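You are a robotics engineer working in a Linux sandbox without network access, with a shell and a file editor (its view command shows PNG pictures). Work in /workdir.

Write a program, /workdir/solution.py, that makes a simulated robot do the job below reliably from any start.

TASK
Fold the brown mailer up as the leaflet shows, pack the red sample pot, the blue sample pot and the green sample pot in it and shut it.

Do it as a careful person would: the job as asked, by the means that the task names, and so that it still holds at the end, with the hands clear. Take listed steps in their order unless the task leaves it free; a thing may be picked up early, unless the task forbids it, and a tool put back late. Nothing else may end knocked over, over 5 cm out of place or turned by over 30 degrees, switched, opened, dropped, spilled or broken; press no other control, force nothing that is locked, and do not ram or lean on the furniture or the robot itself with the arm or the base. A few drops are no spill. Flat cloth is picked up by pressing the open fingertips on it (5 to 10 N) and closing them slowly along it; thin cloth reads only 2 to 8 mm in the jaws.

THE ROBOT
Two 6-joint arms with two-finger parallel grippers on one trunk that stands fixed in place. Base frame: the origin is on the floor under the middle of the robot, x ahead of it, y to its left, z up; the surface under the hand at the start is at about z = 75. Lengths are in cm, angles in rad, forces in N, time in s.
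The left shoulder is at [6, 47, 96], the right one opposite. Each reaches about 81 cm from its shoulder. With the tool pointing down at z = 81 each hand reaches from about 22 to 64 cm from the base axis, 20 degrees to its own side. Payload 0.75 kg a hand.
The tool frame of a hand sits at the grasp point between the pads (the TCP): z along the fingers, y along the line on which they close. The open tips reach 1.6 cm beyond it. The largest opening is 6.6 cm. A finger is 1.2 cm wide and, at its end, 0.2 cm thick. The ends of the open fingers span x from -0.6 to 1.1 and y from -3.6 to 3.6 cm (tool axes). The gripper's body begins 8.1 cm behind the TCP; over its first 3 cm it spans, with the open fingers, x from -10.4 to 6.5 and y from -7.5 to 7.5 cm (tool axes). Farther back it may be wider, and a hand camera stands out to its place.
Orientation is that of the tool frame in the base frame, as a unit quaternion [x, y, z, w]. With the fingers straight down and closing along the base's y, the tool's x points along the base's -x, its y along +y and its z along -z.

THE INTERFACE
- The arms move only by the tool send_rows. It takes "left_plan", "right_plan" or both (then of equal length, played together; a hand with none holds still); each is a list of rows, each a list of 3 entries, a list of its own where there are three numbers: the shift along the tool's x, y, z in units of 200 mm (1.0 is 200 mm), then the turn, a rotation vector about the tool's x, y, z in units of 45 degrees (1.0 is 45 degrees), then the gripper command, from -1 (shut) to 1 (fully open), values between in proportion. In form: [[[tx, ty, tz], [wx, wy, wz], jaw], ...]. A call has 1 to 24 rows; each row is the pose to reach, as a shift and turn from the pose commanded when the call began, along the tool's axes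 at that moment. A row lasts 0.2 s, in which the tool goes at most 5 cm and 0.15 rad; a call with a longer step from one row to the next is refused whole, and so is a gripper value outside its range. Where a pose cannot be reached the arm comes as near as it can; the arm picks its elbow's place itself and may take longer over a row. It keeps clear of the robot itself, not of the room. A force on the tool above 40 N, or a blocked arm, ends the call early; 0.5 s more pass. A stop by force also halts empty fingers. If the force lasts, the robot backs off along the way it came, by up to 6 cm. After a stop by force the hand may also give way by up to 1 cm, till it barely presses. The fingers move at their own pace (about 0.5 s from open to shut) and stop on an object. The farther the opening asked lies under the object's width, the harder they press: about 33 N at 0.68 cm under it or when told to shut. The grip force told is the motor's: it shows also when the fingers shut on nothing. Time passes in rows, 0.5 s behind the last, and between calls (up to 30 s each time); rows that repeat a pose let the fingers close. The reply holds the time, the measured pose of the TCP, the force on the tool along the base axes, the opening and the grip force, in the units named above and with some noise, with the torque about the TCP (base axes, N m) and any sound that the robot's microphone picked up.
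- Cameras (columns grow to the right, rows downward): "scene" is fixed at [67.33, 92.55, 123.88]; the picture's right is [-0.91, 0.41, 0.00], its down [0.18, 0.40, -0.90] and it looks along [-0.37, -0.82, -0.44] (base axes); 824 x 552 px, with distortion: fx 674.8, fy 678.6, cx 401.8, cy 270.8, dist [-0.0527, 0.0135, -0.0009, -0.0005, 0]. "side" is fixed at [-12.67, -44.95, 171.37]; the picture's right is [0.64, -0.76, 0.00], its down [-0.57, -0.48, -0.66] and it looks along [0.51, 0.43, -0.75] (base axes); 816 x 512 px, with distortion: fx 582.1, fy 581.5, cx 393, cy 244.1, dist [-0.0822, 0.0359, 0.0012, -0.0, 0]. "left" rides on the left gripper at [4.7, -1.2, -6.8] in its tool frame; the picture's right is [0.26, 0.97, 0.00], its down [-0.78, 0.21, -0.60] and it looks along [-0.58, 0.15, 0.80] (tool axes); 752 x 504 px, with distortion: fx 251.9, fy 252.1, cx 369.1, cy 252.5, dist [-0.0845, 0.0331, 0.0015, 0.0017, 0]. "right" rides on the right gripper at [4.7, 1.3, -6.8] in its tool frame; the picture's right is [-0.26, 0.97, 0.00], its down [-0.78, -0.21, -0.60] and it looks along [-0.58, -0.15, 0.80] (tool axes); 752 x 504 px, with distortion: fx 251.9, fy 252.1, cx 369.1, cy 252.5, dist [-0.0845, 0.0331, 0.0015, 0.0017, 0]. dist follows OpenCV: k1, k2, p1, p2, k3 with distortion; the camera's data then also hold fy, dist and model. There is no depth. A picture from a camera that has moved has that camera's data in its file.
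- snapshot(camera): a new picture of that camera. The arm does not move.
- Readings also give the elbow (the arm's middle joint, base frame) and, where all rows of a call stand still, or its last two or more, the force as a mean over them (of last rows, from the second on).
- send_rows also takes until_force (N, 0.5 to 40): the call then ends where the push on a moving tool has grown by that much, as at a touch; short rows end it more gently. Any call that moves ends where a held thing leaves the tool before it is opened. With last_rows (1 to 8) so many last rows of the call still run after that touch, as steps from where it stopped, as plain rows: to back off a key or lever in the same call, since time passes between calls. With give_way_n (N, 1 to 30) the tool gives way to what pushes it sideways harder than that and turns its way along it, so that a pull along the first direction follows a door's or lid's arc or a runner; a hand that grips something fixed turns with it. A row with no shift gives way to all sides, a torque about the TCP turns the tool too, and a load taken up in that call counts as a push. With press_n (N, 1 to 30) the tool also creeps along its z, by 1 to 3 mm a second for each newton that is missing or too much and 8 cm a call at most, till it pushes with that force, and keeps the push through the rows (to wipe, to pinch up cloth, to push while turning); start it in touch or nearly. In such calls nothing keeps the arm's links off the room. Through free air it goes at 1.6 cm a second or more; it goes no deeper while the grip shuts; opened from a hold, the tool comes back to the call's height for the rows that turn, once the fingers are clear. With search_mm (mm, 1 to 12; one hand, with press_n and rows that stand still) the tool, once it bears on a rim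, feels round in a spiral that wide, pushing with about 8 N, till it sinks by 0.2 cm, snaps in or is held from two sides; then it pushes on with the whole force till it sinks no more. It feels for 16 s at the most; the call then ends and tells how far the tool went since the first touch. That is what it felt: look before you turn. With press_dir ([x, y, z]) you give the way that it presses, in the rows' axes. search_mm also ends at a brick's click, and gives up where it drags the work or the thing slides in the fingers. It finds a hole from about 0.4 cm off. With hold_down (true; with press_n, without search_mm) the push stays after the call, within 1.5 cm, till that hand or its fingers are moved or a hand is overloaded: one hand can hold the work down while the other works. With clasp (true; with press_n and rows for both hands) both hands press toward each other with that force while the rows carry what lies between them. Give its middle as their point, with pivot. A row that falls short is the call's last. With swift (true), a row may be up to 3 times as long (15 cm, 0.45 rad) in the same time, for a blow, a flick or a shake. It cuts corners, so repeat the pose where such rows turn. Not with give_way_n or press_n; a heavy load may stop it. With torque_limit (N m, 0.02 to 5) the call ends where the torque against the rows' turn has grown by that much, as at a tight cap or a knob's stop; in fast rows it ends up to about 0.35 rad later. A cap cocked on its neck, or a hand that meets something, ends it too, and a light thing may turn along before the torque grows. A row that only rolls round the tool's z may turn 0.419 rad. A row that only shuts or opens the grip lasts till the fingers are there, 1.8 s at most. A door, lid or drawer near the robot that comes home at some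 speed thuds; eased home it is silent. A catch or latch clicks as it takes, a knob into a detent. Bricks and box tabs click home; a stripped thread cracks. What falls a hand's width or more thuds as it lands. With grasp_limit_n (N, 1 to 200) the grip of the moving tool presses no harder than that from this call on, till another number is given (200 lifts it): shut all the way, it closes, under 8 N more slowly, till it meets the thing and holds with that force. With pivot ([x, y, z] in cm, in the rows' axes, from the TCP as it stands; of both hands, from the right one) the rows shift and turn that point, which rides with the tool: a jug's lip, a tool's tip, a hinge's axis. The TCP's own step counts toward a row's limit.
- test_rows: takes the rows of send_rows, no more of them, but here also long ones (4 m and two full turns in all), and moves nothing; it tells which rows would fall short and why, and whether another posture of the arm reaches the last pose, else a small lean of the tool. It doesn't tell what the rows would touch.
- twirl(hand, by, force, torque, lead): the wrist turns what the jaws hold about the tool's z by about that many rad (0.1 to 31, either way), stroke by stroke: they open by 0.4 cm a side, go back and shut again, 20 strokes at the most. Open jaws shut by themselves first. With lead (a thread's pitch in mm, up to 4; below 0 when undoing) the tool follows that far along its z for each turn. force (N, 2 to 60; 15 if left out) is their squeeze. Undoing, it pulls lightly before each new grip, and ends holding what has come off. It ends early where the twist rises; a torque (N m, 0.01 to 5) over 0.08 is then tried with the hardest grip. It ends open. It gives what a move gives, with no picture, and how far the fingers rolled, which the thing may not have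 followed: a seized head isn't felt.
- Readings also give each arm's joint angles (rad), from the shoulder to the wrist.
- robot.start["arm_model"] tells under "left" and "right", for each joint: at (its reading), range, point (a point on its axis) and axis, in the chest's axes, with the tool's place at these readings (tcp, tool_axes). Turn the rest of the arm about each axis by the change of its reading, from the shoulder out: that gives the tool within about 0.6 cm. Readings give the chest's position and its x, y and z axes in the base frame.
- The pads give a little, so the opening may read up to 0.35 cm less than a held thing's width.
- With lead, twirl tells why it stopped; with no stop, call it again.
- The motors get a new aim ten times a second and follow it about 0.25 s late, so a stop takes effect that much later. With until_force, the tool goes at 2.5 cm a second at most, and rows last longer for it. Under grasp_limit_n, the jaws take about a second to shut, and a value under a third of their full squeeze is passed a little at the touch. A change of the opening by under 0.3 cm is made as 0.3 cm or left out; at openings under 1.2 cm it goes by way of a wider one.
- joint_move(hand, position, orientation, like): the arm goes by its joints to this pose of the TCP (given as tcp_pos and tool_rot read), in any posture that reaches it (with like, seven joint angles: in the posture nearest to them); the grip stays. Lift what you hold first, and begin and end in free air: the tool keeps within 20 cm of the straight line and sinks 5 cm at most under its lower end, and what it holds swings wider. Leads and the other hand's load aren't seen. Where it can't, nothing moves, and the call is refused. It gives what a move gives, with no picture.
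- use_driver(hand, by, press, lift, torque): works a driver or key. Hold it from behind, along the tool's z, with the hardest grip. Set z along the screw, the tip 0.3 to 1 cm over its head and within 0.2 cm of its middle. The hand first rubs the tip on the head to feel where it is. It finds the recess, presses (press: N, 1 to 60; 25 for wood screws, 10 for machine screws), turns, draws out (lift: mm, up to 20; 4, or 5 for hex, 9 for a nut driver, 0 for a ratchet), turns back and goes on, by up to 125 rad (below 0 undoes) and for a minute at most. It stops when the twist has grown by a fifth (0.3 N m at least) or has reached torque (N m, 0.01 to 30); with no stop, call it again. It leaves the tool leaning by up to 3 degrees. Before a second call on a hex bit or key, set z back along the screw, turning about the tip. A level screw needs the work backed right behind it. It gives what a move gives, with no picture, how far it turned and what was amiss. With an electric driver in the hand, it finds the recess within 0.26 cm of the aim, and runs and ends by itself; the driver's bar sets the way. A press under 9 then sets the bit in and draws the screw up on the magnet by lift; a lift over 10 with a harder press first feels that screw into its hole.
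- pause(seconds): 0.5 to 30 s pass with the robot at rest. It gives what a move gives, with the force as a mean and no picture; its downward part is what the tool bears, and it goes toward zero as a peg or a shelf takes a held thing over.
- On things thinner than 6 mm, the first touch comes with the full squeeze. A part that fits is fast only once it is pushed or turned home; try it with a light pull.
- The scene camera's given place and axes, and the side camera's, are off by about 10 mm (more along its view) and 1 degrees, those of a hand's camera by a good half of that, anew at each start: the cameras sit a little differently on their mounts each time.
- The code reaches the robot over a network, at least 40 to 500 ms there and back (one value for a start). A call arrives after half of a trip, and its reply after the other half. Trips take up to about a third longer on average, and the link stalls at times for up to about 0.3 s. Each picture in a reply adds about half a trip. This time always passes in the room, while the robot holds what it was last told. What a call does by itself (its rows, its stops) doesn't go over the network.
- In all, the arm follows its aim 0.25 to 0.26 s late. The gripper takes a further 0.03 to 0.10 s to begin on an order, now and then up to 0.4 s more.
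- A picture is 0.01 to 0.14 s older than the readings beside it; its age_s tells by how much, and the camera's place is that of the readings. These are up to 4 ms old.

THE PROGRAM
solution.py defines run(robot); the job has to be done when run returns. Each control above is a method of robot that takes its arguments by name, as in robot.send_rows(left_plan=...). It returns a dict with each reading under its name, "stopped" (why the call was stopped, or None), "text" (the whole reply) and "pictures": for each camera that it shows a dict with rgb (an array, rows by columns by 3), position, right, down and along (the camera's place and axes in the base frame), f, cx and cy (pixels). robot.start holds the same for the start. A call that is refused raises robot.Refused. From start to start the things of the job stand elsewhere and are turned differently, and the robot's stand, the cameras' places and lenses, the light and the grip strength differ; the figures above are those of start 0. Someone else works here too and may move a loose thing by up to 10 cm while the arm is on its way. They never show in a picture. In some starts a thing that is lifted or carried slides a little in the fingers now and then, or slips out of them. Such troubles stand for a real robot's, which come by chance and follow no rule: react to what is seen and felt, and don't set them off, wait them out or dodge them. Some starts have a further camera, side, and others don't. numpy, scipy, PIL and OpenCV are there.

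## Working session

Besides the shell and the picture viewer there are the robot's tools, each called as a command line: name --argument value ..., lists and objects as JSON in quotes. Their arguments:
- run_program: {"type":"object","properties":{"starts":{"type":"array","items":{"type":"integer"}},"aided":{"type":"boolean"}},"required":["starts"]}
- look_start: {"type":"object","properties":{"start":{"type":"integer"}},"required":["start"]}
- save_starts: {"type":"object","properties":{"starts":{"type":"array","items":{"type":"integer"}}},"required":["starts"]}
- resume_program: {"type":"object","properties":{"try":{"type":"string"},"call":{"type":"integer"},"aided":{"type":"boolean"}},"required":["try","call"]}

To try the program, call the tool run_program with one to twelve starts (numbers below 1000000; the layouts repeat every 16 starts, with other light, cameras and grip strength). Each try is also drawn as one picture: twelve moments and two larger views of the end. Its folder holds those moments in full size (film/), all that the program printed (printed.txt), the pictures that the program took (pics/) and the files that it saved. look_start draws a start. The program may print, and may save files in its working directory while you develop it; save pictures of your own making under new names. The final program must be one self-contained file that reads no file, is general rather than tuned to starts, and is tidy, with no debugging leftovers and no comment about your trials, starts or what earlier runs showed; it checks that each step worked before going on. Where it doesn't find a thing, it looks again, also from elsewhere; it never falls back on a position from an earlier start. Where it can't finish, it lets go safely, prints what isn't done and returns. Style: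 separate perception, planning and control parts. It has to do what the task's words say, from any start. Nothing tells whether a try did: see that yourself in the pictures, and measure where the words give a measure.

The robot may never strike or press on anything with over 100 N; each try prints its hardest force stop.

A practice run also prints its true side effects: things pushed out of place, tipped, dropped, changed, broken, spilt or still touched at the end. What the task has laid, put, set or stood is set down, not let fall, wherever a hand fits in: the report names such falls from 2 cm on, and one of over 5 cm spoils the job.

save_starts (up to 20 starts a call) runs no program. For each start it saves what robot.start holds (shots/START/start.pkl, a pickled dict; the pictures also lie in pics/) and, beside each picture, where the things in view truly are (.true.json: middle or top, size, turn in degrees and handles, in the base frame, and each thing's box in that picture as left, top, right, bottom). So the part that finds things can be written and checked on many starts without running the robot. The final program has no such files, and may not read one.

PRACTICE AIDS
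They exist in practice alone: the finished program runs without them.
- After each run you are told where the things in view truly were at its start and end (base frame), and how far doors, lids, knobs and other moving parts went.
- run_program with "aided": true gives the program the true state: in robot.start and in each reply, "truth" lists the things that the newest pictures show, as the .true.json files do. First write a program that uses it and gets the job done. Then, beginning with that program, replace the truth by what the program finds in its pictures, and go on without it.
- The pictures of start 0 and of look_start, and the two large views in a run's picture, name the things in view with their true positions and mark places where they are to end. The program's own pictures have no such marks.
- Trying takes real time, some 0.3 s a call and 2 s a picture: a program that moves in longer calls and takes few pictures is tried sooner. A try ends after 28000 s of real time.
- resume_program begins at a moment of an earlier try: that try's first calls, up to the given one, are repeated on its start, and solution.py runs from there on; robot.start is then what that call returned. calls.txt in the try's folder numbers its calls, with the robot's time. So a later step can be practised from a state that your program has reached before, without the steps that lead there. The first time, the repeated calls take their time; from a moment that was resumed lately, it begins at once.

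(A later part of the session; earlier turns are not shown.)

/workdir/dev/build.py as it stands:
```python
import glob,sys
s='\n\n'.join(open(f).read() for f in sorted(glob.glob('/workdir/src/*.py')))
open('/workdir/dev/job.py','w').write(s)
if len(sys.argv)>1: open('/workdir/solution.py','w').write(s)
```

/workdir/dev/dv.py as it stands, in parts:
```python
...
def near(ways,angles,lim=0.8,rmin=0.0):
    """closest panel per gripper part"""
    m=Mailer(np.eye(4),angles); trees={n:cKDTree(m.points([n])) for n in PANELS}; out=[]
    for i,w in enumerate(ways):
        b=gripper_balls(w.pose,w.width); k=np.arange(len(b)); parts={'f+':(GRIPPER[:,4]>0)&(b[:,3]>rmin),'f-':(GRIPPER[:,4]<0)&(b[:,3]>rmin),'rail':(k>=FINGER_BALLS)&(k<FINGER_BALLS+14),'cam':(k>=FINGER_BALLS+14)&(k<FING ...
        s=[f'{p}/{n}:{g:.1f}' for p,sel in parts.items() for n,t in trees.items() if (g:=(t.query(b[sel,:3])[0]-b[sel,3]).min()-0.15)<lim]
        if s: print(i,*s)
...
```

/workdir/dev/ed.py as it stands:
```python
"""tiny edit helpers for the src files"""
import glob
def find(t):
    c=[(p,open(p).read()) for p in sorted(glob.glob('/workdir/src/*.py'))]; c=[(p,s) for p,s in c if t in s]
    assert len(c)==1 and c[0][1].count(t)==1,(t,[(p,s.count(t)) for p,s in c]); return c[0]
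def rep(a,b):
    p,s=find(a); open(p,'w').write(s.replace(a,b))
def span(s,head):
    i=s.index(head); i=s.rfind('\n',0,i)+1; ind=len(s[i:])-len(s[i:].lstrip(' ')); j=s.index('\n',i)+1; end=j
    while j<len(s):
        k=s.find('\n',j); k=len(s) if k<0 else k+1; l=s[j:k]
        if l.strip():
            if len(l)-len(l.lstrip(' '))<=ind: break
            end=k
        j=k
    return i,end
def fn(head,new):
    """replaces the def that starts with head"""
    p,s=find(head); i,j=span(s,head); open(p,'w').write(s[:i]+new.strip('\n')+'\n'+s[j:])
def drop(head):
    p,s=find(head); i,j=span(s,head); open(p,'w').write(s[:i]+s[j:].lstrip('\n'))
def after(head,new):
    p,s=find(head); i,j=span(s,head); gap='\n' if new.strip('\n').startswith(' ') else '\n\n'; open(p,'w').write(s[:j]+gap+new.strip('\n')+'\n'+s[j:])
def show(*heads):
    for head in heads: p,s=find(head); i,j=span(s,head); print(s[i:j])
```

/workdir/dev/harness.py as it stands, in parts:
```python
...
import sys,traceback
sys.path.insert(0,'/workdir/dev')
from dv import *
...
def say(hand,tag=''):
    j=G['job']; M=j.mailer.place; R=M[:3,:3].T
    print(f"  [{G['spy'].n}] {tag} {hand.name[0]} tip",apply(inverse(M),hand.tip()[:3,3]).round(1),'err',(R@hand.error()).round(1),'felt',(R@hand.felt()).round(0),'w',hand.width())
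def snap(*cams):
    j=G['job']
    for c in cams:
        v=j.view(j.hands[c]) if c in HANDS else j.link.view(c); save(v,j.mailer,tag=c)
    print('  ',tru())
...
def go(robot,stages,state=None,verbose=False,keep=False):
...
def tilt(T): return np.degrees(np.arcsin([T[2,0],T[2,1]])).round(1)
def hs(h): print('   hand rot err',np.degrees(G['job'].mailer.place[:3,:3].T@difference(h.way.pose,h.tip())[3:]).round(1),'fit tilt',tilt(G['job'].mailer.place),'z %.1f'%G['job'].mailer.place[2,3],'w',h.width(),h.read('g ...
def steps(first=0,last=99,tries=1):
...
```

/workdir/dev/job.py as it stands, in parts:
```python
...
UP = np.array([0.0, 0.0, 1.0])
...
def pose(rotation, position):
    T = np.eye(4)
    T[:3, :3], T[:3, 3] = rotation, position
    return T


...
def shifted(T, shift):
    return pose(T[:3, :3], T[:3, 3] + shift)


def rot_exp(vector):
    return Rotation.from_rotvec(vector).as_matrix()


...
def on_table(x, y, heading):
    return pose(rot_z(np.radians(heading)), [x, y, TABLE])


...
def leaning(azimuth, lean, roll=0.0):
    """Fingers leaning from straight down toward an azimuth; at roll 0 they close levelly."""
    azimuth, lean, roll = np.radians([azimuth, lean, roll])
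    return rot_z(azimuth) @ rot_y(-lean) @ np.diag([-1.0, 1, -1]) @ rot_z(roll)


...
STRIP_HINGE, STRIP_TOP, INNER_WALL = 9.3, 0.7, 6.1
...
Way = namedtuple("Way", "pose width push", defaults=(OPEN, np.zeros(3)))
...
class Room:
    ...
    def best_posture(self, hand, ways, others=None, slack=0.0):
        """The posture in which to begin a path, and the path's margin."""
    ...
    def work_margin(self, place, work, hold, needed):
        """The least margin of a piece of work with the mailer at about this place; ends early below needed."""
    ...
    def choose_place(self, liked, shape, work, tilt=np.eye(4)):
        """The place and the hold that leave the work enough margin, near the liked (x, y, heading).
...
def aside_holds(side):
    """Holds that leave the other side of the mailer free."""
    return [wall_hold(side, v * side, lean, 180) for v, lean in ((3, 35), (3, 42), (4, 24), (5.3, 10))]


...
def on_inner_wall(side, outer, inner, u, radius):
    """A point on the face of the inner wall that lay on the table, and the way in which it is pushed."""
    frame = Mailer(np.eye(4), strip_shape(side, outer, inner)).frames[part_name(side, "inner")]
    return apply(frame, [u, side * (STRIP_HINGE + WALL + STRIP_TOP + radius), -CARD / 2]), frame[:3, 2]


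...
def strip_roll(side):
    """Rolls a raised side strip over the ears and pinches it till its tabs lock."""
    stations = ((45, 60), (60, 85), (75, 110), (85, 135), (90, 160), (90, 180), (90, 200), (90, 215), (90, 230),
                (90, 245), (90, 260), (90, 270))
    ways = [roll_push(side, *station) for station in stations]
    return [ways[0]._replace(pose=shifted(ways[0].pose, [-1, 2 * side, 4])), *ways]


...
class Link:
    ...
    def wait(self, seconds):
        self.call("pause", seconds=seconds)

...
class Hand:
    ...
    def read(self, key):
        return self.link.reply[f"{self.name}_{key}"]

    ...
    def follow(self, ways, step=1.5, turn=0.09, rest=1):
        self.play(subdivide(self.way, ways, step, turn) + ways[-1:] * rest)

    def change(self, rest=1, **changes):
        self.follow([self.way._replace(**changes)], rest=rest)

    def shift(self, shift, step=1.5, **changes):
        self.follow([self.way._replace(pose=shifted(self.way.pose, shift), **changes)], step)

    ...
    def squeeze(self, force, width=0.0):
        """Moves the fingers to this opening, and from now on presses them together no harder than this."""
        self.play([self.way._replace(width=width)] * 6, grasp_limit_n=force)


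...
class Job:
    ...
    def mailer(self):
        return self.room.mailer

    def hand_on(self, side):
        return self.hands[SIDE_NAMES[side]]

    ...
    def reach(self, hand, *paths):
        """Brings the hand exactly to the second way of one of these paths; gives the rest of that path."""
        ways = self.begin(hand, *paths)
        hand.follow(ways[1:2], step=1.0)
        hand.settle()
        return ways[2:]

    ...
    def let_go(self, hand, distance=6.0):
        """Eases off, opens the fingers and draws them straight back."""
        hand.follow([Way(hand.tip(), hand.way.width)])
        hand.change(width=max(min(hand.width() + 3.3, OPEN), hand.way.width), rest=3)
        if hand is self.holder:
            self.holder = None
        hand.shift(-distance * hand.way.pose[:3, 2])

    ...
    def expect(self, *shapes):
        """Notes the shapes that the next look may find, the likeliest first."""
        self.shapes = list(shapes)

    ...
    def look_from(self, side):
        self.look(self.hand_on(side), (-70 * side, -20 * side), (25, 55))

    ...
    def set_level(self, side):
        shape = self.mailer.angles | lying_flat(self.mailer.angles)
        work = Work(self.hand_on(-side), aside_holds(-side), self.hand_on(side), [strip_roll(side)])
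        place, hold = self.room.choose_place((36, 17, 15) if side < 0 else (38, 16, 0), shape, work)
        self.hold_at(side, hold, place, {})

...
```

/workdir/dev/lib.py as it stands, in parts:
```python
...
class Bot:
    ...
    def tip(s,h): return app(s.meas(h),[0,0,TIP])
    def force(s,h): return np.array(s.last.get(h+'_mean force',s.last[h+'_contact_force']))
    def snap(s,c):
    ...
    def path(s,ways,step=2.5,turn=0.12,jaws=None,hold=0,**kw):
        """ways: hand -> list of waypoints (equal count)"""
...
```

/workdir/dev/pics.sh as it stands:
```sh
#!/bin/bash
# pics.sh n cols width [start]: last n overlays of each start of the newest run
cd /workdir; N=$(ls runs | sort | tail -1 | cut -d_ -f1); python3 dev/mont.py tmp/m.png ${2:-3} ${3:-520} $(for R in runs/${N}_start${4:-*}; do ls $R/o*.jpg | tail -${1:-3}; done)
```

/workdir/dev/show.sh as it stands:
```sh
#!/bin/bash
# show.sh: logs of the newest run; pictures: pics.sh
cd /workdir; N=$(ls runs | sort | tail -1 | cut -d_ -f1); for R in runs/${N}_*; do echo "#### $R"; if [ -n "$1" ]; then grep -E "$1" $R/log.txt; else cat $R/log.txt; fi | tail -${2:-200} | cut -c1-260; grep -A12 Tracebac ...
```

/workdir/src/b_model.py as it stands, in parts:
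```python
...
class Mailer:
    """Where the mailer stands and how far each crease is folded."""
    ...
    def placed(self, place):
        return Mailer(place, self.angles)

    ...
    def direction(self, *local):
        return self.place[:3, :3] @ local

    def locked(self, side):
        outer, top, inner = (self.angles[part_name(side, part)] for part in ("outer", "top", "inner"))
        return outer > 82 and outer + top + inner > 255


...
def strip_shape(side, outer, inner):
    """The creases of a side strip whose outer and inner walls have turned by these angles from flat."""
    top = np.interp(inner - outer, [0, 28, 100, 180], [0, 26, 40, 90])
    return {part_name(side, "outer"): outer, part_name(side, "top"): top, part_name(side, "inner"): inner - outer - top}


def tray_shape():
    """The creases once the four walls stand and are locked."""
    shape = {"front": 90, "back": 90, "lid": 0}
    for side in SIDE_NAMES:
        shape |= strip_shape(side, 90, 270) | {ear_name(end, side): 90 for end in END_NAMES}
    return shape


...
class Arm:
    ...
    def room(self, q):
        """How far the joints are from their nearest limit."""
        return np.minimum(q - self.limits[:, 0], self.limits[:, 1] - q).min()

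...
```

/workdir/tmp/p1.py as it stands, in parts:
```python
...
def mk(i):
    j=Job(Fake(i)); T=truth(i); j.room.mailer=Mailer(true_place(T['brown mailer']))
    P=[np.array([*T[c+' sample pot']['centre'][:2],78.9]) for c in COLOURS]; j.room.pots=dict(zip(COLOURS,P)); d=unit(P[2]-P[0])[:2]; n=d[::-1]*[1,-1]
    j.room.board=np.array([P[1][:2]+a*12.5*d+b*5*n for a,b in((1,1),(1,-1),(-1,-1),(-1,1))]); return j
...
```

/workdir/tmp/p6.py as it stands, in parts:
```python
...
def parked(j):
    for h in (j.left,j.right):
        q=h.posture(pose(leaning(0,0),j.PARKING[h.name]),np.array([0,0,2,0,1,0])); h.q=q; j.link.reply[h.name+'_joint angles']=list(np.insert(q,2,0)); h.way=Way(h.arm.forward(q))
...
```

View /workdir/tmp/m.png

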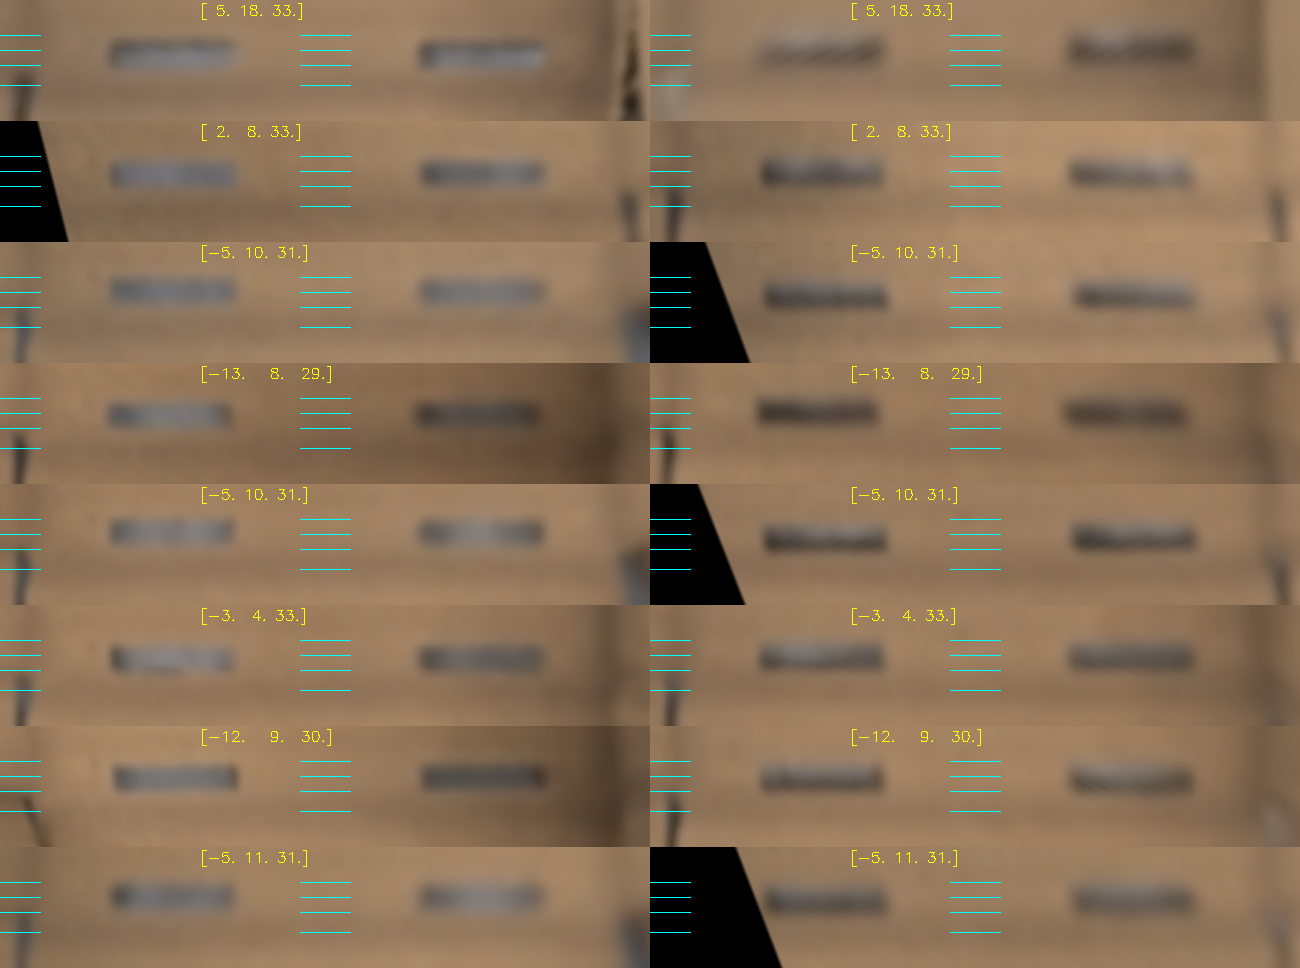

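```bash
cd /workdir; cat > solution.py <<'E'
import sys; sys.path.insert(0,'/workdir/dev')
from harness import *
def log(h,tag): say(h,tag+' F=%.1f'%h.read('grip_force')); snap(h.name)
def exp(j):
    h=j.right; side=-1; P=j.mailer.place; j.held_at=P
    inw=j.mailer.direction(0,1,0)
    h.way=h.way._replace(width=1.14)
    def to(w,dz=0.0,du=0.0):
        h.shift(inw*(w-h.way.width)/2+dz*UP+j.mailer.direction(du,0,0),step=0.1,width=w); h.change(rest=2); log(h,f'w{w} dz{dz}')
    for w in (1.5,2.0,3.0): to(w)
    to(3.0,-0.4); to(2.0,-0.4); to(1.5,-0.4); to(1.2,-0.3)
    h.change(width=0.0,rest=4); log(h,'full')
    j.let_go(h); j.look_from(side)
def roll2(j):
    h=j.right; side=-1
    def rp(outer,inner,radius):
        point, onward = on_inner_wall(side, outer, inner, 0.3, radius)
        point = point - onward * np.interp(inner, [80, 120, 180], [0.8, 0.2, 0])
        width = max(1.4 if inner < 200 else 0, STRIP_HINGE - point[1] * side + np.interp(inner, [180, 215], [0.9, 0.25]))
        push = onward * np.interp(inner, [80, 130, 180, 200], [0, 1.8, 3, 3.5]) if inner <= 200 else -3.5 * UP
        return Way(pose(leaning(0, 30), point + [0, side * width / 2, 0]), width, push)
    st=((52, 150,3), (65, 160,3), (80, 170,3), (90, 180,3), (90, 200,3.2), (90, 215,3.5), (90, 230,3.9),(90, 245,4.3), (90, 260,4.7), (90, 270,5.0))
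    ways=[rp(*s) for s in st]; ways=[ways[0]._replace(pose=shifted(ways[0].pose,[0,0,4])),ways[0]._replace(pose=shifted(ways[0].pose,[0,0,1.5]),push=np.zeros(3)),*ways]
    ways=j.reach(h,placed(j.mailer.place,ways))
    j.expect(*(strip_shape(side, *angles) for angles in ((90, 270), (52, 152), (53, 80))))
    for i,w in enumerate(ways): h.follow([w],step=0.3); log(h,f'st{i}')
    h.change(width=0.0,rest=4); log(h,'full')
    j.let_go(h); j.look_from(side)
def run(robot):
    go(robot,[exp,'assert not j.mailer.locked(-1)',roll2],state='/workdir/runs/046_start2/fail.pkl',keep=True)
E
```

```text
(no output)
```

resume_program --try "046_start2" --call 357 --aided true

```text
start 2: the program ran to its end; ended at 717 s after 36 calls; force stops 0; side effects: samples board was pushed out of place; mailer front is still touched; picture: runs/050_start2/film.png
truly, at the start (base frame, cm): brown mailer middle [34.0, 26.7, 75.1], turned -91.0 degrees; red sample pot middle [35.1, -16.3, 77.2], turned -5.0 degrees; brown mailer inside top [34.4, 26.7, 75.3], turned -91.0 degrees; blue sample pot middle [35.7, -8.8, 77.2], turned -5.0 degrees; green sample pot middle [36.3, -1.3, 77.2], turned -5.0 degrees; brown mailer back wall middle [43.1, 26.6, 75.1], turned to -0.0 degrees (shut 90.0, open 0.0); brown mailer left outer wall middle [34.2, 39.2, 75.1], turned to -0.0 degrees (shut 90.0, open 0.0); brown mailer left back ear middle [43.1, 38.2, 75.1], turned to 0.0 degrees (shut 90.0, open 0.0); brown mailer front wall middle [25.0, 26.8, 75.1], turned to 0.0 degrees (shut 90.0, open 0.0); brown mailer left wall top middle [34.2, 42.7, 75.1], turned to 0.0 degrees (shut 90.0, open 0.0); brown mailer left front ear middle [25.2, 38.4, 75.1], turned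 to -0.0 degrees (shut 90.0, open 0.0); brown mailer lid middle [51.9, 26.5, 75.1], turned to -0.0 degrees (shut 90.0, open 0.0); brown mailer left inner wall middle [34.2, 46.1, 75.1], turned to 0.0 degrees (shut 90.0, open 0.0); brown mailer right outer wall middle [33.8, 14.2, 75.1], turned to -0.0 degrees (shut 90.0, open 0.0); sample board middle [35.7, -8.8, 75.2], turned -5.0 degrees; brown mailer right back ear middle [42.8, 15.0, 75.1], turned to 0.0 degrees (shut 90.0, open 0.0)
truly, at the end (base frame, cm): brown mailer middle [37.8, 14.6, 75.2], turned -95.0 degrees; red sample pot middle [34.4, -21.1, 77.2], turned -8.0 degrees; brown mailer inside top [38.2, 14.6, 75.3], turned -95.0 degrees; blue sample pot middle [35.4, -13.8, 77.2], turned -8.0 degrees; green sample pot middle [36.3, -6.7, 77.2], turned -8.0 degrees; brown mailer front wall middle [31.9, 15.1, 78.3], turned to 89.8 degrees (shut 90.0, open 0.0); brown mailer left front ear middle [33.0, 26.7, 78.2], turned to 3.7 degrees (shut 90.0, open 0.0); brown mailer left outer wall middle [38.8, 27.1, 75.2], turned to 0.5 degrees (shut 90.0, open 0.0); brown mailer back wall middle [44.1, 14.1, 78.3], turned to 82.3 degrees (shut 90.0, open 0.0); brown mailer left wall top middle [39.1, 30.6, 75.2], turned to 1.1 degrees (shut 90.0, open 0.0); brown mailer right front ear middle [33.8, 5.9, 78.2], turned to 89.5 degrees (shut 90.0, open 0.0); brown mailer left back ear middle [44.8, 25.7, 78.2], turned to 5.5 degrees (shut 90.0, open 0.0); brown mailer lid middle [45.4, 14.0, 87.1], turned to -0.6 degrees (shut 90.0, open 0.0); brown mailer right inner wall middle [36.9, 4.3, 82.0], turned to 67.3 degrees (shut 90.0, open 0.0); brown mailer left lid wing middle [46.2, 24.5, 87.1], turned to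 0.4 degrees (shut 90.0, open 0.0); brown mailer left inner wall middle [39.4, 34.0, 75.4], turned to 1.2 degrees (shut 90.0, open 0.0)
truly, parts that move: brown mailer back wall turns from 90 (shut) to 0 (open) degrees: -0 at the start, -0 to 82.6 on the way, 82.3 at the end; brown mailer left outer wall turns from 90 (shut) to 0 (open) degrees: -0 at the start, -0 to 0.6 on the way, 0.5 at the end; brown mailer left back ear turns from 90 (shut) to 0 (open) degrees: 0 at the start, 0 to 5.5 on the way, 5.5 at the end; brown mailer front wall turns from 90 (shut) to 0 (open) degrees: 0 at the start, 0 to 91.4 on the way, 89.8 at the end; brown mailer left wall top turns from 90 (shut) to 0 (open) degrees: 0 at the start, 0 to 1.2 on the way, 1.1 at the end; brown mailer left front ear turns from 90 (shut) to 0 (open) degrees: -0 at the start, -0 to 3.8 on the way, 3.7 at the end; brown mailer lid turns from 90 (shut) to 0 (open) degrees: -0 at the start, -0.7 to -0 on the way, -0.6 at the end; brown mailer left inner wall turns from 90 (shut) to 0 (open) degrees: 0 at the start, 0 to 1.2 on the way, 1.2 at the end
```

```bash
cd /workdir; dev/show.sh | sed 's/lbe=[-0-9]* lfe=[-0-9]* //'
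```

```text
#### runs/050_start2
  [359] w1.5 dz0.0 F=2.4 r tip [-0.1 -8.5  2.9] err [ 0.   0.  -0.1] felt [-1. -1.  0.] w 1.5
   TRUE [37.4, 14.0] -6.0 tilt1 front=90 back=82 rbe=90 rfe=90 ro=89 rt=66 ri=105
  [362] w2.0 dz0.0 F=3.6 r tip [ 0.1 -8.1  3.7] err [-0.2 -0.2 -1. ] felt [ 0.  0. -1.] w 1.89
   TRUE [37.5, 14.2] -5.0 tilt3 front=91 back=82 rbe=90 rfe=90 ro=90 rt=61 ri=102
  [365] w3.0 dz0.0 F=3.8 r tip [ 0.2 -7.5  4. ] err [-0.3 -0.3 -1.3] felt [ 0.  1. -1.] w 2.94
   TRUE [37.5, 14.3] -5.0 tilt1 front=90 back=82 rbe=90 rfe=90 ro=90 rt=55 ri=90
  [368] w3.0 dz-0.4 F=3.7 r tip [ 0.3 -7.4  3.8] err [-0.4 -0.3 -1.5] felt [ 1.  1. -2.] w 2.94
   TRUE [37.5, 14.3] -4.0 tilt0 front=90 back=82 rbe=90 rfe=90 ro=90 rt=55 ri=90
  [370] send_rows stopped in row 8 (right hand): the held thing left the tool; the commanded pose is now the measured one []
  [372] w2.0 dz-0.4 F=2.7 r tip [ 0.5 -7.7  3.5] err [-0.6 -0.5 -1.6] felt [-0.  0. -1.] w 1.98
   TRUE [37.7, 14.5] -4.0 tilt0 front=90 back=82 rbe=90 rfe=90 ro=90 rt=60 ri=101
  [374] send_rows stopped in row 2 (right hand): the held thing left the tool; the commanded pose is now the measured one []
  [376] w1.5 dz-0.4 F=2.5 r tip [ 0.6 -8.   3.3] err [-0.7 -0.6 -1.8] felt [-0.  1. -2.] w 1.44
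   TRUE [37.8, 14.6] -4.0 tilt0 front=90 back=82 rbe=90 rfe=90 ro=90 rt=64 ri=106
  [378] send_rows stopped in row 5 (right hand): the held thing left the tool; the commanded pose is now the measured one []
  [380] w1.2 dz-0.3 F=1.8 r tip [ 0.4 -8.   2.9] err [-0.5 -0.7 -1.7] felt [-0. -0. -1.] w 1.14
   TRUE [37.8, 14.7] -4.0 tilt0 front=90 back=82 rbe=90 rfe=90 ro=90 rt=65 ri=112
  [382] full F=30.6 r tip [ 0.3 -8.1  2.9] err [-0.4 -0.6 -1.7] felt [-0. -0. -1.] w 0.84
   TRUE [37.8, 14.7] -4.0 tilt0 front=90 back=83 rbe=90 rfe=90 ro=90 rt=66 ri=114
  [390] look#9 m=1.00 e=250 [38.1 14.7 -4.8] tilt [-1.4  0.5] front=92 back=86 lid=-4 tuck=3 lw=-3 rbe=91 rfe=90 rw=4 ro=51 rt=79 ri=24 | TRUE [37.8, 14.6] -5.0 tilt0 front=90 back=82 lbe=6 lfe=4 rbe=90 rfe=90 ro=52 rt=38 ri=67
== exp done: call 391 t=716 cpu=1
== assert not j.mailer.locked(-1) done: call 392 t=717 cpu=0
FAILED <function roll2 at 0x7fa7dd6bb380> Trouble('the right arm has no room for its path') ['reach:1594', 'begin:1587']
   TRUE [37.8, 14.6] -5.0 tilt0 front=90 back=82 rbe=90 rfe=90 ro=52 rt=38 ri=67
```

```bash
cd /workdir; cat > tmp/e1.py <<'E'
import sys; sys.path.insert(0,'dev')
from ed import *
fn('def roll_push(','''
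def roll_push(side, outer, inner):
    """One fingertip pushes the inner wall over and draws it down, while the other keeps outside the outer wall."""
    point, onward = on_inner_wall(side, outer, inner, 1.8, np.interp(inner, [200, 230, 270], [3.3, 3.5, 4.3]))
    point = point - onward * np.interp(inner, [80, 120, 180], [0.8, 0.2, 0])
    width = STRIP_HINGE - point[1] * side + np.interp(inner, [225, 250], [1.0, 0.2])
    push = (onward * np.interp(inner, [80, 130, 180], [0, 2, 3.5]) if inner < 180 else
            -UP * np.interp(inner, [180, 215, 230, 245, 270], [3.5, 5, 7, 11, 18]))
    return Way(pose(leaning(0, 30), point + [0, side * width / 2, 0]), max(width, 1.4 if inner < 200 else 0), push)
''')
E
python3 tmp/e1.py; python3 dev/build.py; python3 - <<'E'
import sys; sys.path.insert(0,'/workdir/dev')
from dv import *
W=strip_roll(-1)
for w in W: print(w.pose[:3,3],round(w.width,2),w.push)
A=tray_shape()|strip_shape(1,0,0)
near(W,A|strip_shape(-1,0,0)|{'right back ear':0,'right front ear':0,'back':90},1.0,0.5)
E
cat > solution.py <<'E'
import sys; sys.path.insert(0,'/workdir/dev')
from harness import *
def log(h,tag): say(h,tag+' F=%.1f %s'%(h.read('grip_force'),h.read('contact_force'))); snap(h.name)
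def roll2(j):
    h=j.right; side=-1
    j.set_level(side)
    ways=placed(j.mailer.place,strip_roll(side)); ways=[ways[5]._replace(pose=shifted(ways[5].pose,z*UP),push=np.zeros(3),width=6.4) for z in (6,2.5)]+ways[5:]
    ways=j.reach(h,ways)
    j.expect(*(strip_shape(side, *angles) for angles in ((90, 270), (52, 152), (53, 80))))
    for i,w in enumerate(ways):
        h.follow([w],step=0.3); log(h,f'st{i}')
        if i==4: j.link.wait(15); log(h,'held')
    h.squeeze(8); log(h,'sq8')
    h.change(push=-26*UP,rest=4); log(h,'p26')
    h.squeeze(200); log(h,'full')
    h.change(push=np.zeros(3))
    j.let_go(h); j.look_from(side)
def run(robot):
    go(robot,['j.held_at=j.mailer.place; j.expect(strip_shape(-1,52,152)); j.let_go(R); j.look_from(-1)',roll2],state='/workdir/runs/046_start2/fail.pkl',keep=True)
E
```

```text
[  0.8  -15.44  11.59] 1.4 [0. 0. 0.]
[  1.8  -13.44   7.59] 1.4 [0. 0. 0.]
[  1.8  -12.     9.51] 1.4 [0.   0.2  0.02]
[  1.8  -10.21  10.19] 1.4 [ 0.    1.13 -0.41]
[ 1.8  -8.86  9.6 ] 2.87 [ 0.    1.52 -1.52]
[ 1.8  -8.09  8.36] 4.42 [ 0.    0.99 -2.73]
[ 1.8  -7.93  7.15] 4.73 [-0.  -0.  -3.5]
[ 1.8  -7.97  5.95] 4.66 [-0.   -0.   -4.36]
[ 1.8  -8.08  5.02] 4.45 [-0. -0. -5.]
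[ 1.8  -8.22  4.16] 3.84 [-0. -0. -7.]
[ 1.8  -8.27  3.26] 2.78 [ -0.  -0. -11.]
[ 1.8  -8.62  2.51] 1.76 [ -0.   -0.  -15.2]
[ 1.8  -8.97  2.15] 1.05 [ -0.  -0. -18.]
11 cam/front:0.3 cam/right front ear:0.6
12 cam/front:-0.1 cam/right front ear:0.2
```

```bash
cd /workdir; cat tmp/p1.py | head -30; cat tmp/p6.py; python3 - <<'E'
import sys; sys.path.insert(0,'/workdir/dev')
from dv import *
A=tray_shape()|strip_shape(1,0,0)|strip_shape(-1,0,0)
for roll in (0,180):
  for lean in (10,15,20,24,30):
    for u0 in (0,1,1.8,2.5):
        print(roll,lean,u0,end=' : '); near([Way(pose(leaning(0,lean,roll),[u0,-8.97,2.0]),1.0)],A|{'right back ear':0,'right front ear':0},1.5,0.9); print(end='\r')
E
```

```text
import sys; sys.path.insert(0,'/workdir/dev')
from dv import *
class Fake:
    def __init__(s,i): s.start=start(i)
def mk(i):
    j=Job(Fake(i)); T=truth(i); j.room.mailer=Mailer(true_place(T['brown mailer']))
    P=[np.array([*T[c+' sample pot']['centre'][:2],78.9]) for c in COLOURS]; j.room.pots=dict(zip(COLOURS,P)); d=unit(P[2]-P[0])[:2]; n=d[::-1]*[1,-1]
    j.room.board=np.array([P[1][:2]+a*12.5*d+b*5*n for a,b in((1,1),(1,-1),(-1,-1),(-1,1))]); return j
if __name__=='__main__':
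  for i in (0,1,2,4,6,8,10):
    j=mk(i); s=f'{i}'
    for end in (1,-1):
        t0=time.time()
        paths = [[ear_grasp(end, 0, 50, out=4.5, width=3), *wall_swing(end, 50)], [ear_lift(end, a) for a in (0, 45, 95)]]
        try:
            goal,hold=j.room.choose_place((39, 19, 0) if end > 0 else (43, 19, -10), [j.mailer.angles],j.right, strip_holds(), j.left, paths)
            s+=f' {xyh(goal)} v{hold[0].pose[1,3]} {j.room.work_margin(goal,j.right,hold,j.left,paths,0):.1f} {time.time()-t0:.0f}s'; s+=f' n{len(j.room.slide_route(goal))}'
            j.room.mailer=Mailer(goal,{'back':88})
        except Trouble as e: s+=f' {e} {time.time()-t0:.0f}s'
    print(s)
import sys; sys.path.insert(0,'/workdir/tmp')
from p1 import *
def parked(j):
    for h in (j.left,j.right):
        q=h.posture(pose(leaning(0,0),j.PARKING[h.name]),np.array([0,0,2,0,1,0])); h.q=q; j.link.reply[h.name+'_joint angles']=list(np.insert(q,2,0)); h.way=Way(h.arm.forward(q))
for i in map(int,sys.argv[1:]) if __name__=="__main__" else []:
    j=mk(i); parked(j); j.room.mailer=Mailer(on_table(38,16,0),tray_shape()); t0=time.time(); s=f'{i}'
    unheld = [setting_down(pot_release(c)) for c in COLOURS]
    work = Work(j.right, [wing_fold(-1)], j.left, [tuck_roll(), wing_fold(1)], [*unheld, shutting(tray_shape() | {"tuck": 72})])
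    try:
        place,hold=j.room.without(*COLOURS).choose_place((37,max(17,j.room.board[:,1].max()+17),5),j.mailer.angles,work); j.room.mailer=j.mailer.placed(place)
        s+=f' {xyh(place)} m{j.room.without(*COLOURS).work_margin(place,work,hold,0):.1f} {time.time()-t0:.0f}s'
        for c in COLOURS:
            while not j.room.packed(c):
                t0=time.time(); h,w=j.room.choose_transfer(c); R=j.room.without(c); q=R.best_posture(h,w)[0]
                T=shifted(w[1].pose,(8 if h is j.left else 1.8)*UP); h.q=h.posture(T,q); h.way=Way(T); n=len(R.pot_route(h,w[-1].pose)); parked(j)
                j.room.pots[c]=j.room.pot_top(w[-1].pose[:3,3]); s+=f' {c[0]}:{h.name[0]}{n}'+(f'{w[-1].pose[:2,3]}' if h is j.right else '')+(f'({time.time()-t0:.0f}s)' if time.time()-t0>3 else '')
    except Trouble as e:
        s+=f' {e}'
        if 'room' in str(e):
            for p in work.holds: why(j.room,j.right,placed(j.mailer.place,p))
            for p in [*work.paths,*work.unheld]: print('-'); why(j.room,j.left,placed(j.mailer.place,p))
    print(s,flush=True)
0 10 0 : 0 dum/lid:-2.4 dum/tuck:-2.0 dum/right wing:-1.8
0 10 1 : 0 dum/lid:-1.9 dum/tuck:-2.1 dum/right wing:-1.6
0 10 1.8 : 0 dum/lid:-1.1 dum/tuck:-1.4 dum/right wing:-0.9
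0 10 2.5 : 0 f+/lid:1.2 f-/right wing:1.2 dum/lid:-0.7 dum/tuck:-0.7 dum/right wing:-0.9
0 15 0 : 0 dum/lid:-1.0 dum/tuck:-1.0 dum/right wing:-0.6
0 15 1 : 0 dum/lid:-2.0 dum/tuck:-1.9 dum/right wing:-1.3
0 15 1.8 : 0 dum/lid:-2.4 dum/tuck:-2.3 dum/right wing:-1.5
0 15 2.5 : 0 dum/lid:-1.8 dum/tuck:-2.2 dum/right wing:-1.2
0 20 0 : 0 cam/front:1.3 dum/lid:0.4 dum/tuck:0.4 dum/right wing:0.7
0 20 1 : 0 cam/front:1.1 cam/right front ear:1.4 dum/lid:-0.5 dum/tuck:-0.6 dum/right wing:-0.1
0 20 1.8 : 0 cam/front:1.1 cam/right front ear:1.4 dum/lid:-1.3 dum/tuck:-1.3 dum/right wing:-0.7
0 20 2.5 : 0 cam/front:1.3 dum/lid:-1.9 dum/tuck:-2.0 dum/right wing:-1.1
0 24 0 : 0 f+/front:1.2 f-/right front ear:1.3 cam/front:1.1 cam/right front ear:1.3
0 24 1 : 0 cam/front:0.6 cam/right front ear:0.9 dum/lid:0.6 dum/tuck:0.5 dum/right wing:1.0
0 24 1.8 : 0 cam/front:0.5 cam/right front ear:0.8 dum/lid:-0.1 dum/tuck:-0.2 dum/right wing:0.3
0 24 2.5 : 0 cam/front:0.6 cam/right front ear:0.9 dum/lid:-0.8 dum/tuck:-0.9 dum/right wing:-0.3
0 30 0 : 0 f+/front:0.5 f+/right front ear:1.3 f-/front:1.2 f-/right front ear:0.6 cam/front:0.9 cam/right front ear:1.1
0 30 1 : 0 f+/front:1.3 f-/right front ear:1.5 cam/front:0.2 cam/right front ear:0.4
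0 30 1.8 : 0 cam/front:-0.2 cam/right front ear:0.1 dum/tuck:1.5
0 30 2.5 : 0 cam/front:-0.3 cam/right front ear:-0.0 dum/lid:0.9 dum/tuck:0.8 dum/right wing:1.2
180 10 0 : 0 cam/lid:1.2 cam/right wing:1.2
180 10 1 : 0 cam/lid:0.2 cam/right wing:0.3
180 10 1.8 : 0 cam/lid:-0.6 cam/right wing:-0.5
180 10 2.5 : 0 cam/lid:-1.3 cam/right wing:-1.2
180 15 0 : 0 f-/front:1.4
180 15 1 : 0 cam/lid:1.2 cam/right wing:1.2
180 15 1.8 : 0 cam/lid:0.4 cam/right wing:0.4
180 15 2.5 : 0 cam/lid:-0.3 cam/right wing:-0.3
180 20 0 : 0 f+/front:1.5 f+/right front ear:1.0 f-/front:0.8
180 20 1 : 180 20 1.8 : 0 cam/lid:1.3 cam/right wing:1.3
180 20 2.5 : 0 cam/lid:0.6 cam/right wing:0.6
180 24 0 : 0 f+/front:1.1 f+/right front ear:0.5 f-/front:0.4 f-/right front ear:1.3
180 24 1 : 0 f+/right front ear:1.4 f-/front:1.2
180 24 1.8 : 180 24 2.5 : 0 cam/lid:1.3 cam/right wing:1.3
180 30 0 : 0 f+/front:0.7 f+/right front ear:-0.1 f-/front:-0.2 f-/right front ear:0.8
180 30 1 : 0 f+/front:1.2 f+/right front ear:0.6 f-/front:0.3 f-/right front ear:1.4
180 30 1.8 : 0 f+/right front ear:1.1 f-/front:1.0
180 30 2.5 : 
```

```bash
cd /workdir; cat > tmp/p9.py <<'E'
import sys; sys.path.insert(0,'/workdir/tmp')
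from p6 import *
def rolled(side,lean,roll,u0,tilt=0):
    out=[]
    for w in strip_roll(side):
        out.append(Way(pose(rot_exp([np.radians(tilt*-side),0,0])@leaning(0,lean,roll),w.pose[:3,3]+[u0-1.8,0,0]),w.width,w.push))
    return out
for i in map(int,sys.argv[1:]):
  for side in (-1,1):
    for lean,roll,u0 in ((28,0,1.0),(20,180,1),(14,180,0.2)):
        j=mk(i); parked(j); shape=tray_shape()|strip_shape(side,52,80)|(strip_shape(1,0,0)|{'left back ear':5,'left front ear':5} if side<0 else {})
        j.room.mailer=Mailer(on_table(30,30,0),shape); t0=time.time()
        work = Work(j.hand_on(-side), aside_holds(-side), j.hand_on(side), [rolled(side,lean,roll,u0)])
        try:
            place,hold=j.room.choose_place((36, 17, 15) if side < 0 else (38, 16, 0), shape, work)
            print(i,side,lean,roll,xyh(place),hold[-1].pose[1,3],'m%.1f'%j.room.work_margin(place,work,hold,0),j.room.best_posture(work.worker,placed(place,work.paths[0]))[0],'%.0fs'%(time.time()-t0),flush=True)
        except Trouble as e: print(i,side,lean,roll,e)
E
(python3 tmp/p9.py 0 2 > tmp/a.txt &  python3 tmp/p9.py 6 8 > tmp/b.txt; wait); cat tmp/a.txt tmp/b.txt
```

```text
0 -1 28 0 [32.  15.5  1. ] 3.0 m0.5 [ 1.23  0.61  1.36 -0.53  1.06  1.45] 11s
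0 -1 20 180 [30.  15.5  1. ] 5.3 m0.4 [ 1.23  0.59  1.34 -0.37  1.1  -1.78] 10s
0 -1 14 180 no room to work on the mailer
0 1 28 0 [38. 16.  0.] -3.0 m1.9 [ 0.61 -0.03  2.34 -0.6   0.49  1.1 ] 0s
0 1 20 180 [38. 16.  0.] -3.0 m1.9 [ 0.57 -0.    2.27 -0.33  0.6  -2.32] 0s
0 1 14 180 [38. 16.  0.] -3.0 m1.9 [ 0.55  0.01  2.22 -0.2   0.71 -2.46] 0s
2 -1 28 0 [32.  15.5 15. ] 5.3 m0.8 [ 1.14  0.6   1.37 -0.48  0.91  1.13] 11s
2 -1 20 180 [32.  15.5 15. ] 4.0 m0.4 [ 1.11  0.63  1.28 -0.31  1.02 -2.16] 11s
2 -1 14 180 no room to work on the mailer
2 1 28 0 [38. 16.  0.] -3.0 m1.9 [ 0.61 -0.03  2.34 -0.6   0.49  1.1 ] 0s
2 1 20 180 [38. 16.  0.] -3.0 m1.9 [ 0.57 -0.    2.27 -0.33  0.6  -2.32] 0s
2 1 14 180 [38. 16.  0.] -3.0 m1.9 [ 0.55  0.01  2.22 -0.2   0.71 -2.46] 0s
6 -1 28 0 [36.  12.5 15. ] 3.0 m1.5 [ 1.04  0.57  1.41 -0.46  0.85  1.03] 3s
6 -1 20 180 [32.  12.5  8. ] 4.0 m1.4 [ 1.13  0.53  1.46 -0.35  0.98 -1.98] 8s
6 -1 14 180 [32.  12.5  8. ] 4.0 m1.2 [ 1.11  0.54  1.41 -0.23  1.06 -2.08] 12s
6 1 28 0 [38. 16.  0.] -3.0 m1.9 [ 0.61 -0.03  2.34 -0.6   0.49  1.1 ] 0s
6 1 20 180 [38. 16.  0.] -3.0 m1.9 [ 0.57 -0.    2.27 -0.33  0.6  -2.32] 0s
6 1 14 180 [38. 16.  0.] -3.0 m1.9 [ 0.55  0.01  2.22 -0.2   0.71 -2.46] 0s
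8 -1 28 0 no room to work on the mailer
8 -1 20 180 no room to work on the mailer
8 -1 14 180 no room to work on the mailer
8 1 28 0 [38. 16.  0.] -3.0 m1.9 [ 0.61 -0.03  2.34 -0.6   0.49  1.1 ] 0s
8 1 20 180 [38. 16.  0.] -3.0 m1.9 [ 0.57 -0.    2.27 -0.33  0.6  -2.32] 0s
8 1 14 180 [38. 16.  0.] -3.0 m1.9 [ 0.55  0.01  2.22 -0.2   0.71 -2.46] 0s
```

```bash
cd /workdir; cat > tmp/e1.py <<'E'
import sys; sys.path.insert(0,'dev')
from ed import *
rep('outer, inner, 1.8, np.interp','outer, inner, 1.0, np.interp')
rep('Way(pose(leaning(0, 30), point + [0, side','Way(pose(leaning(0, 20, 180), point + [0, side')
E
python3 tmp/e1.py; python3 dev/build.py
```

```text
(no output)
```

resume_program --try "046_start2" --call 357 --aided true

```text
start 2: the program ran to its end; ended at 762 s after 49 calls; force stops 1, the hardest at 42 N; side effects: samples board was pushed out of place; mailer front is still touched; mailer right inner is still touched; picture: runs/051_start2/film.png
truly, at the start (base frame, cm): brown mailer middle [34.0, 26.7, 75.1], turned -91.0 degrees; red sample pot middle [35.1, -16.3, 77.2], turned -5.0 degrees; brown mailer inside top [34.4, 26.7, 75.3], turned -91.0 degrees; blue sample pot middle [35.7, -8.8, 77.2], turned -5.0 degrees; green sample pot middle [36.3, -1.3, 77.2], turned -5.0 degrees; brown mailer back wall middle [43.1, 26.6, 75.1], turned to -0.0 degrees (shut 90.0, open 0.0); brown mailer left outer wall middle [34.2, 39.2, 75.1], turned to -0.0 degrees (shut 90.0, open 0.0); brown mailer left back ear middle [43.1, 38.2, 75.1], turned to 0.0 degrees (shut 90.0, open 0.0); brown mailer front wall middle [25.0, 26.8, 75.1], turned to 0.0 degrees (shut 90.0, open 0.0); brown mailer left wall top middle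 [34.2, 42.7, 75.1], turned to 0.0 degrees (shut 90.0, open 0.0); brown mailer left front ear middle [25.2, 38.4, 75.1], turned to -0.0 degrees (shut 90.0, open 0.0); brown mailer lid middle [51.9, 26.5, 75.1], turned to -0.0 degrees (shut 90.0, open 0.0); brown mailer left inner wall middle [34.2, 46.1, 75.1], turned to 0.0 degrees (shut 90.0, open 0.0); brown mailer right outer wall middle [33.8, 14.2, 75.1], turned to -0.0 degrees (shut 90.0, open 0.0); sample board middle [35.7, -8.8, 75.2], turned -5.0 degrees; brown mailer right back ear middle [42.8, 15.0, 75.1], turned to 0.0 degrees (shut 90.0, open 0.0)
truly, at the end (base frame, cm): brown mailer middle [31.7, 12.3, 75.2], turned -81.0 degrees; red sample pot middle [34.4, -21.1, 77.2], turned -8.0 degrees; brown mailer inside top [32.1, 12.4, 75.3], turned -81.0 degrees; blue sample pot middle [35.4, -13.8, 77.2], turned -8.0 degrees; green sample pot middle [36.3, -6.7, 77.2], turned -8.0 degrees; brown mailer right inner wall middle [33.3, 2.6, 81.3], turned to 68.3 degrees (shut 90.0, open 0.0); brown mailer front wall middle [25.9, 11.4, 78.3], turned to 89.8 degrees (shut 90.0, open 0.0); brown mailer right wall top middle [33.8, -0.5, 80.6], turned to 50.9 degrees (shut 90.0, open 0.0); brown mailer right front ear middle [29.8, 3.3, 78.2], turned to 98.4 degrees (shut 90.0, open 0.0); brown mailer right back ear middle [36.7, 4.8, 78.4], turned to 107.5 degrees (shut 90.0, open 0.0); brown mailer right outer wall middle [33.5, 1.3, 77.7], turned to 53.6 degrees (shut 90.0, open 0.0); brown mailer left front ear middle [24.2, 22.9, 78.2], turned to 3.7 degrees (shut 90.0, open 0.0); brown mailer right lid wing middle [40.4, 3.1, 87.2], turned to 0.1 degrees (shut 90.0, open 0.0); brown mailer left outer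 wall middle [29.7, 24.7, 75.2], turned to 0.6 degrees (shut 90.0, open 0.0); brown mailer back wall middle [37.8, 13.3, 78.3], turned to 84.3 degrees (shut 90.0, open 0.0); brown mailer lid middle [38.8, 13.5, 87.1], turned to -0.6 degrees (shut 90.0, open 0.0)
truly, parts that move: brown mailer back wall turns from 90 (shut) to 0 (open) degrees: -0 at the start, -0 to 84.3 on the way, 84.3 at the end; brown mailer left outer wall turns from 90 (shut) to 0 (open) degrees: -0 at the start, -0 to 1.2 on the way, 0.6 at the end; brown mailer left back ear turns from 90 (shut) to 0 (open) degrees: 0 at the start, 0 to 5.5 on the way, 5.5 at the end; brown mailer front wall turns from 90 (shut) to 0 (open) degrees: 0 at the start, 0 to 90.7 on the way, 89.8 at the end; brown mailer left wall top turns from 90 (shut) to 0 (open) degrees: 0 at the start, 0 to 1.2 on the way, 1.1 at the end; brown mailer left front ear turns from 90 (shut) to 0 (open) degrees: -0 at the start, -0 to 3.8 on the way, 3.7 at the end; brown mailer lid turns from 90 (shut) to 0 (open) degrees: -0 at the start, -0.7 to -0 on the way, -0.6 at the end; brown mailer left inner wall turns from 90 (shut) to 0 (open) degrees: 0 at the start, 0 to 1.2 on the way, 1.2 at the end
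```

```bash
cd /workdir; dev/show.sh | sed 's/lbe=[-0-9]* lfe=[-0-9]* //'
```

```text
#### runs/051_start2
  [364] look#1 m=1.00 e=298 [37.7 14.2 -6.1] tilt [-1.3  0.5] front=92 back=85 lid=-4 tuck=3 lw=-3 rbe=91 rfe=90 rw=4 ro=51 rt=51 ri=47 | TRUE [37.3, 14.0] -6.0 tilt0 front=90 back=82 lbe=6 lfe=4 rbe=90 rfe=90 ro=52 rt=38 ri=58
== j.held_at=j.mailer.place; j.expect(strip_shape(-1,52,152)); j.let_go(R); j.look_from(-1) done: call 365 t=687 cpu=0
  place [32.  12.5  8. ]
  [378] grip l tip [-5.8  4.   3.5] err [-0.1 -0.   0. ] felt [-0. -0. -4.] w 0.18
  [383] look#2 m=1.00 e=227 [32.2 12.3  8.3] tilt [-0.1  0.2] front=92 back=84 lid=-4 tuck=3 lw=-3 rbe=91 rfe=90 rw=4 ro=51 rt=51 ri=47 | TRUE [31.6, 12.2] 8.0 tilt0 front=90 back=81 lbe=6 lfe=4 rbe=90 rfe=90 ro=52 rt=38 ri=58
  [391] st0 F=0.0 [0.3, 2.5, 2.8] r tip [ 0.3 -7.4  9.2] err [ 0.7 -0.7 -0.8] felt [ 1.  2. -2.] w 4.59
   TRUE [31.6, 12.2] 8.0 tilt0 front=90 back=81 rbe=87 rfe=90 ro=51 rt=38 ri=58
  [393] st1 F=0.1 [1.2, 2.7, 3.6] r tip [ 0.9 -7.8  7.9] err [ 0.1 -0.1 -0.8] felt [-0. -0.  0.] w 4.59
   TRUE [31.6, 12.2] 8.0 tilt0 front=90 back=81 rbe=87 rfe=90 ro=50 rt=39 ri=61
  [395] st2 F=0.0 [-0.3, 2.0, 5.1] r tip [ 0.8 -8.   6.5] err [ 0.2  0.  -0.6] felt [ 0.  0. -1.] w 4.59
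   TRUE [31.6, 12.2] 8.0 tilt0 front=90 back=81 rbe=87 rfe=90 ro=45 rt=46 ri=73
  [397] st3 F=0.8 [-1.9, 2.7, 16.3] r tip [ 0.8 -7.7  6.5] err [ 0.2 -0.3 -1.5] felt [ 2.  2. -5.] w 4.35
   TRUE [31.6, 12.2] 8.0 tilt0 front=90 back=81 rbe=94 rfe=90 ro=48 rt=48 ri=72
  [399] st4 F=0.5 [0.5, 7.7, 23.4] r tip [ 0.8 -7.3  6.6] err [ 0.2 -0.9 -2.4] felt [ 2.  2. -7.] w 3.81
   TRUE [31.6, 12.2] 9.0 tilt0 front=90 back=83 rbe=108 rfe=89 ro=53 rt=52 ri=68
  [401] held F=0.0 [-1.2, 1.2, 22.1] r tip [ 0.8 -7.4  6.5] err [ 0.2 -0.8 -2.4] felt [ 1.  1. -6.] w 3.81
   TRUE [31.6, 12.3] 9.0 tilt0 front=90 back=83 rbe=106 rfe=88 ro=52 rt=52 ri=68
  [403] st5 F=3.6 [-4.3, -5.0, 38.4] r tip [ 0.9 -7.7  6.5] err [ 0.1 -0.6 -3.2] felt [  3.   4. -10.] w 2.91
   TRUE [31.6, 12.3] 9.0 tilt0 front=90 back=84 rbe=116 rfe=109 ro=54 rt=51 ri=68
  [405] send_rows stopped in row 3 (right hand): the force on the tool passed its limit at 42 N (the readings are from after the stop); the commanded pose is now the measured one []
FAILED <function roll2 at 0x7f346f73fb00> Trouble('a move was stopped: stopped in row 3 (right hand): the force on the tool passed its limit at 42 N (the readings are from after the stop); the commanded pose is now the measured one') ['g:42', 'follow:1448', 'p
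   TRUE [31.7, 12.3] 9.0 tilt0 front=90 back=84 rbe=108 rfe=100 ro=54 rt=51 ri=68
```

```bash
cd /workdir; cat > solution.py <<'E'
import sys; sys.path.insert(0,'/workdir/dev')
from harness import *
def log(h,tag): say(h,tag+' F=%.1f %s'%(h.read('grip_force'),h.read('contact_force'))); snap(h.name)
def roll2(j):
    h=j.right; side=-1
    ways=j.reach(h,placed(j.mailer.place,strip_roll(side)))
    j.expect(*(strip_shape(side, *angles) for angles in ((90, 270), (52, 152), (53, 80))))
    for i,w in enumerate(ways):
        h.follow([w],step=0.4)
        if i>1: log(h,f'st{i}')
        if i==7: j.link.wait(15); log(h,'held')
    h.squeeze(8); log(h,'sq8')
    h.change(push=-24*UP,rest=4); log(h,'p24')
    h.squeeze(200); log(h,'full')
    h.change(push=np.zeros(3))
    j.let_go(h); j.look_from(side)
def run(robot):
    go(robot,['j.held_at=j.mailer.place; j.expect(strip_shape(-1,52,152)); j.let_go(R); j.look_from(-1); j.set_level(-1)',roll2],state='/workdir/runs/046_start2/fail.pkl',keep=True)
E
```

```text
(no output)
```

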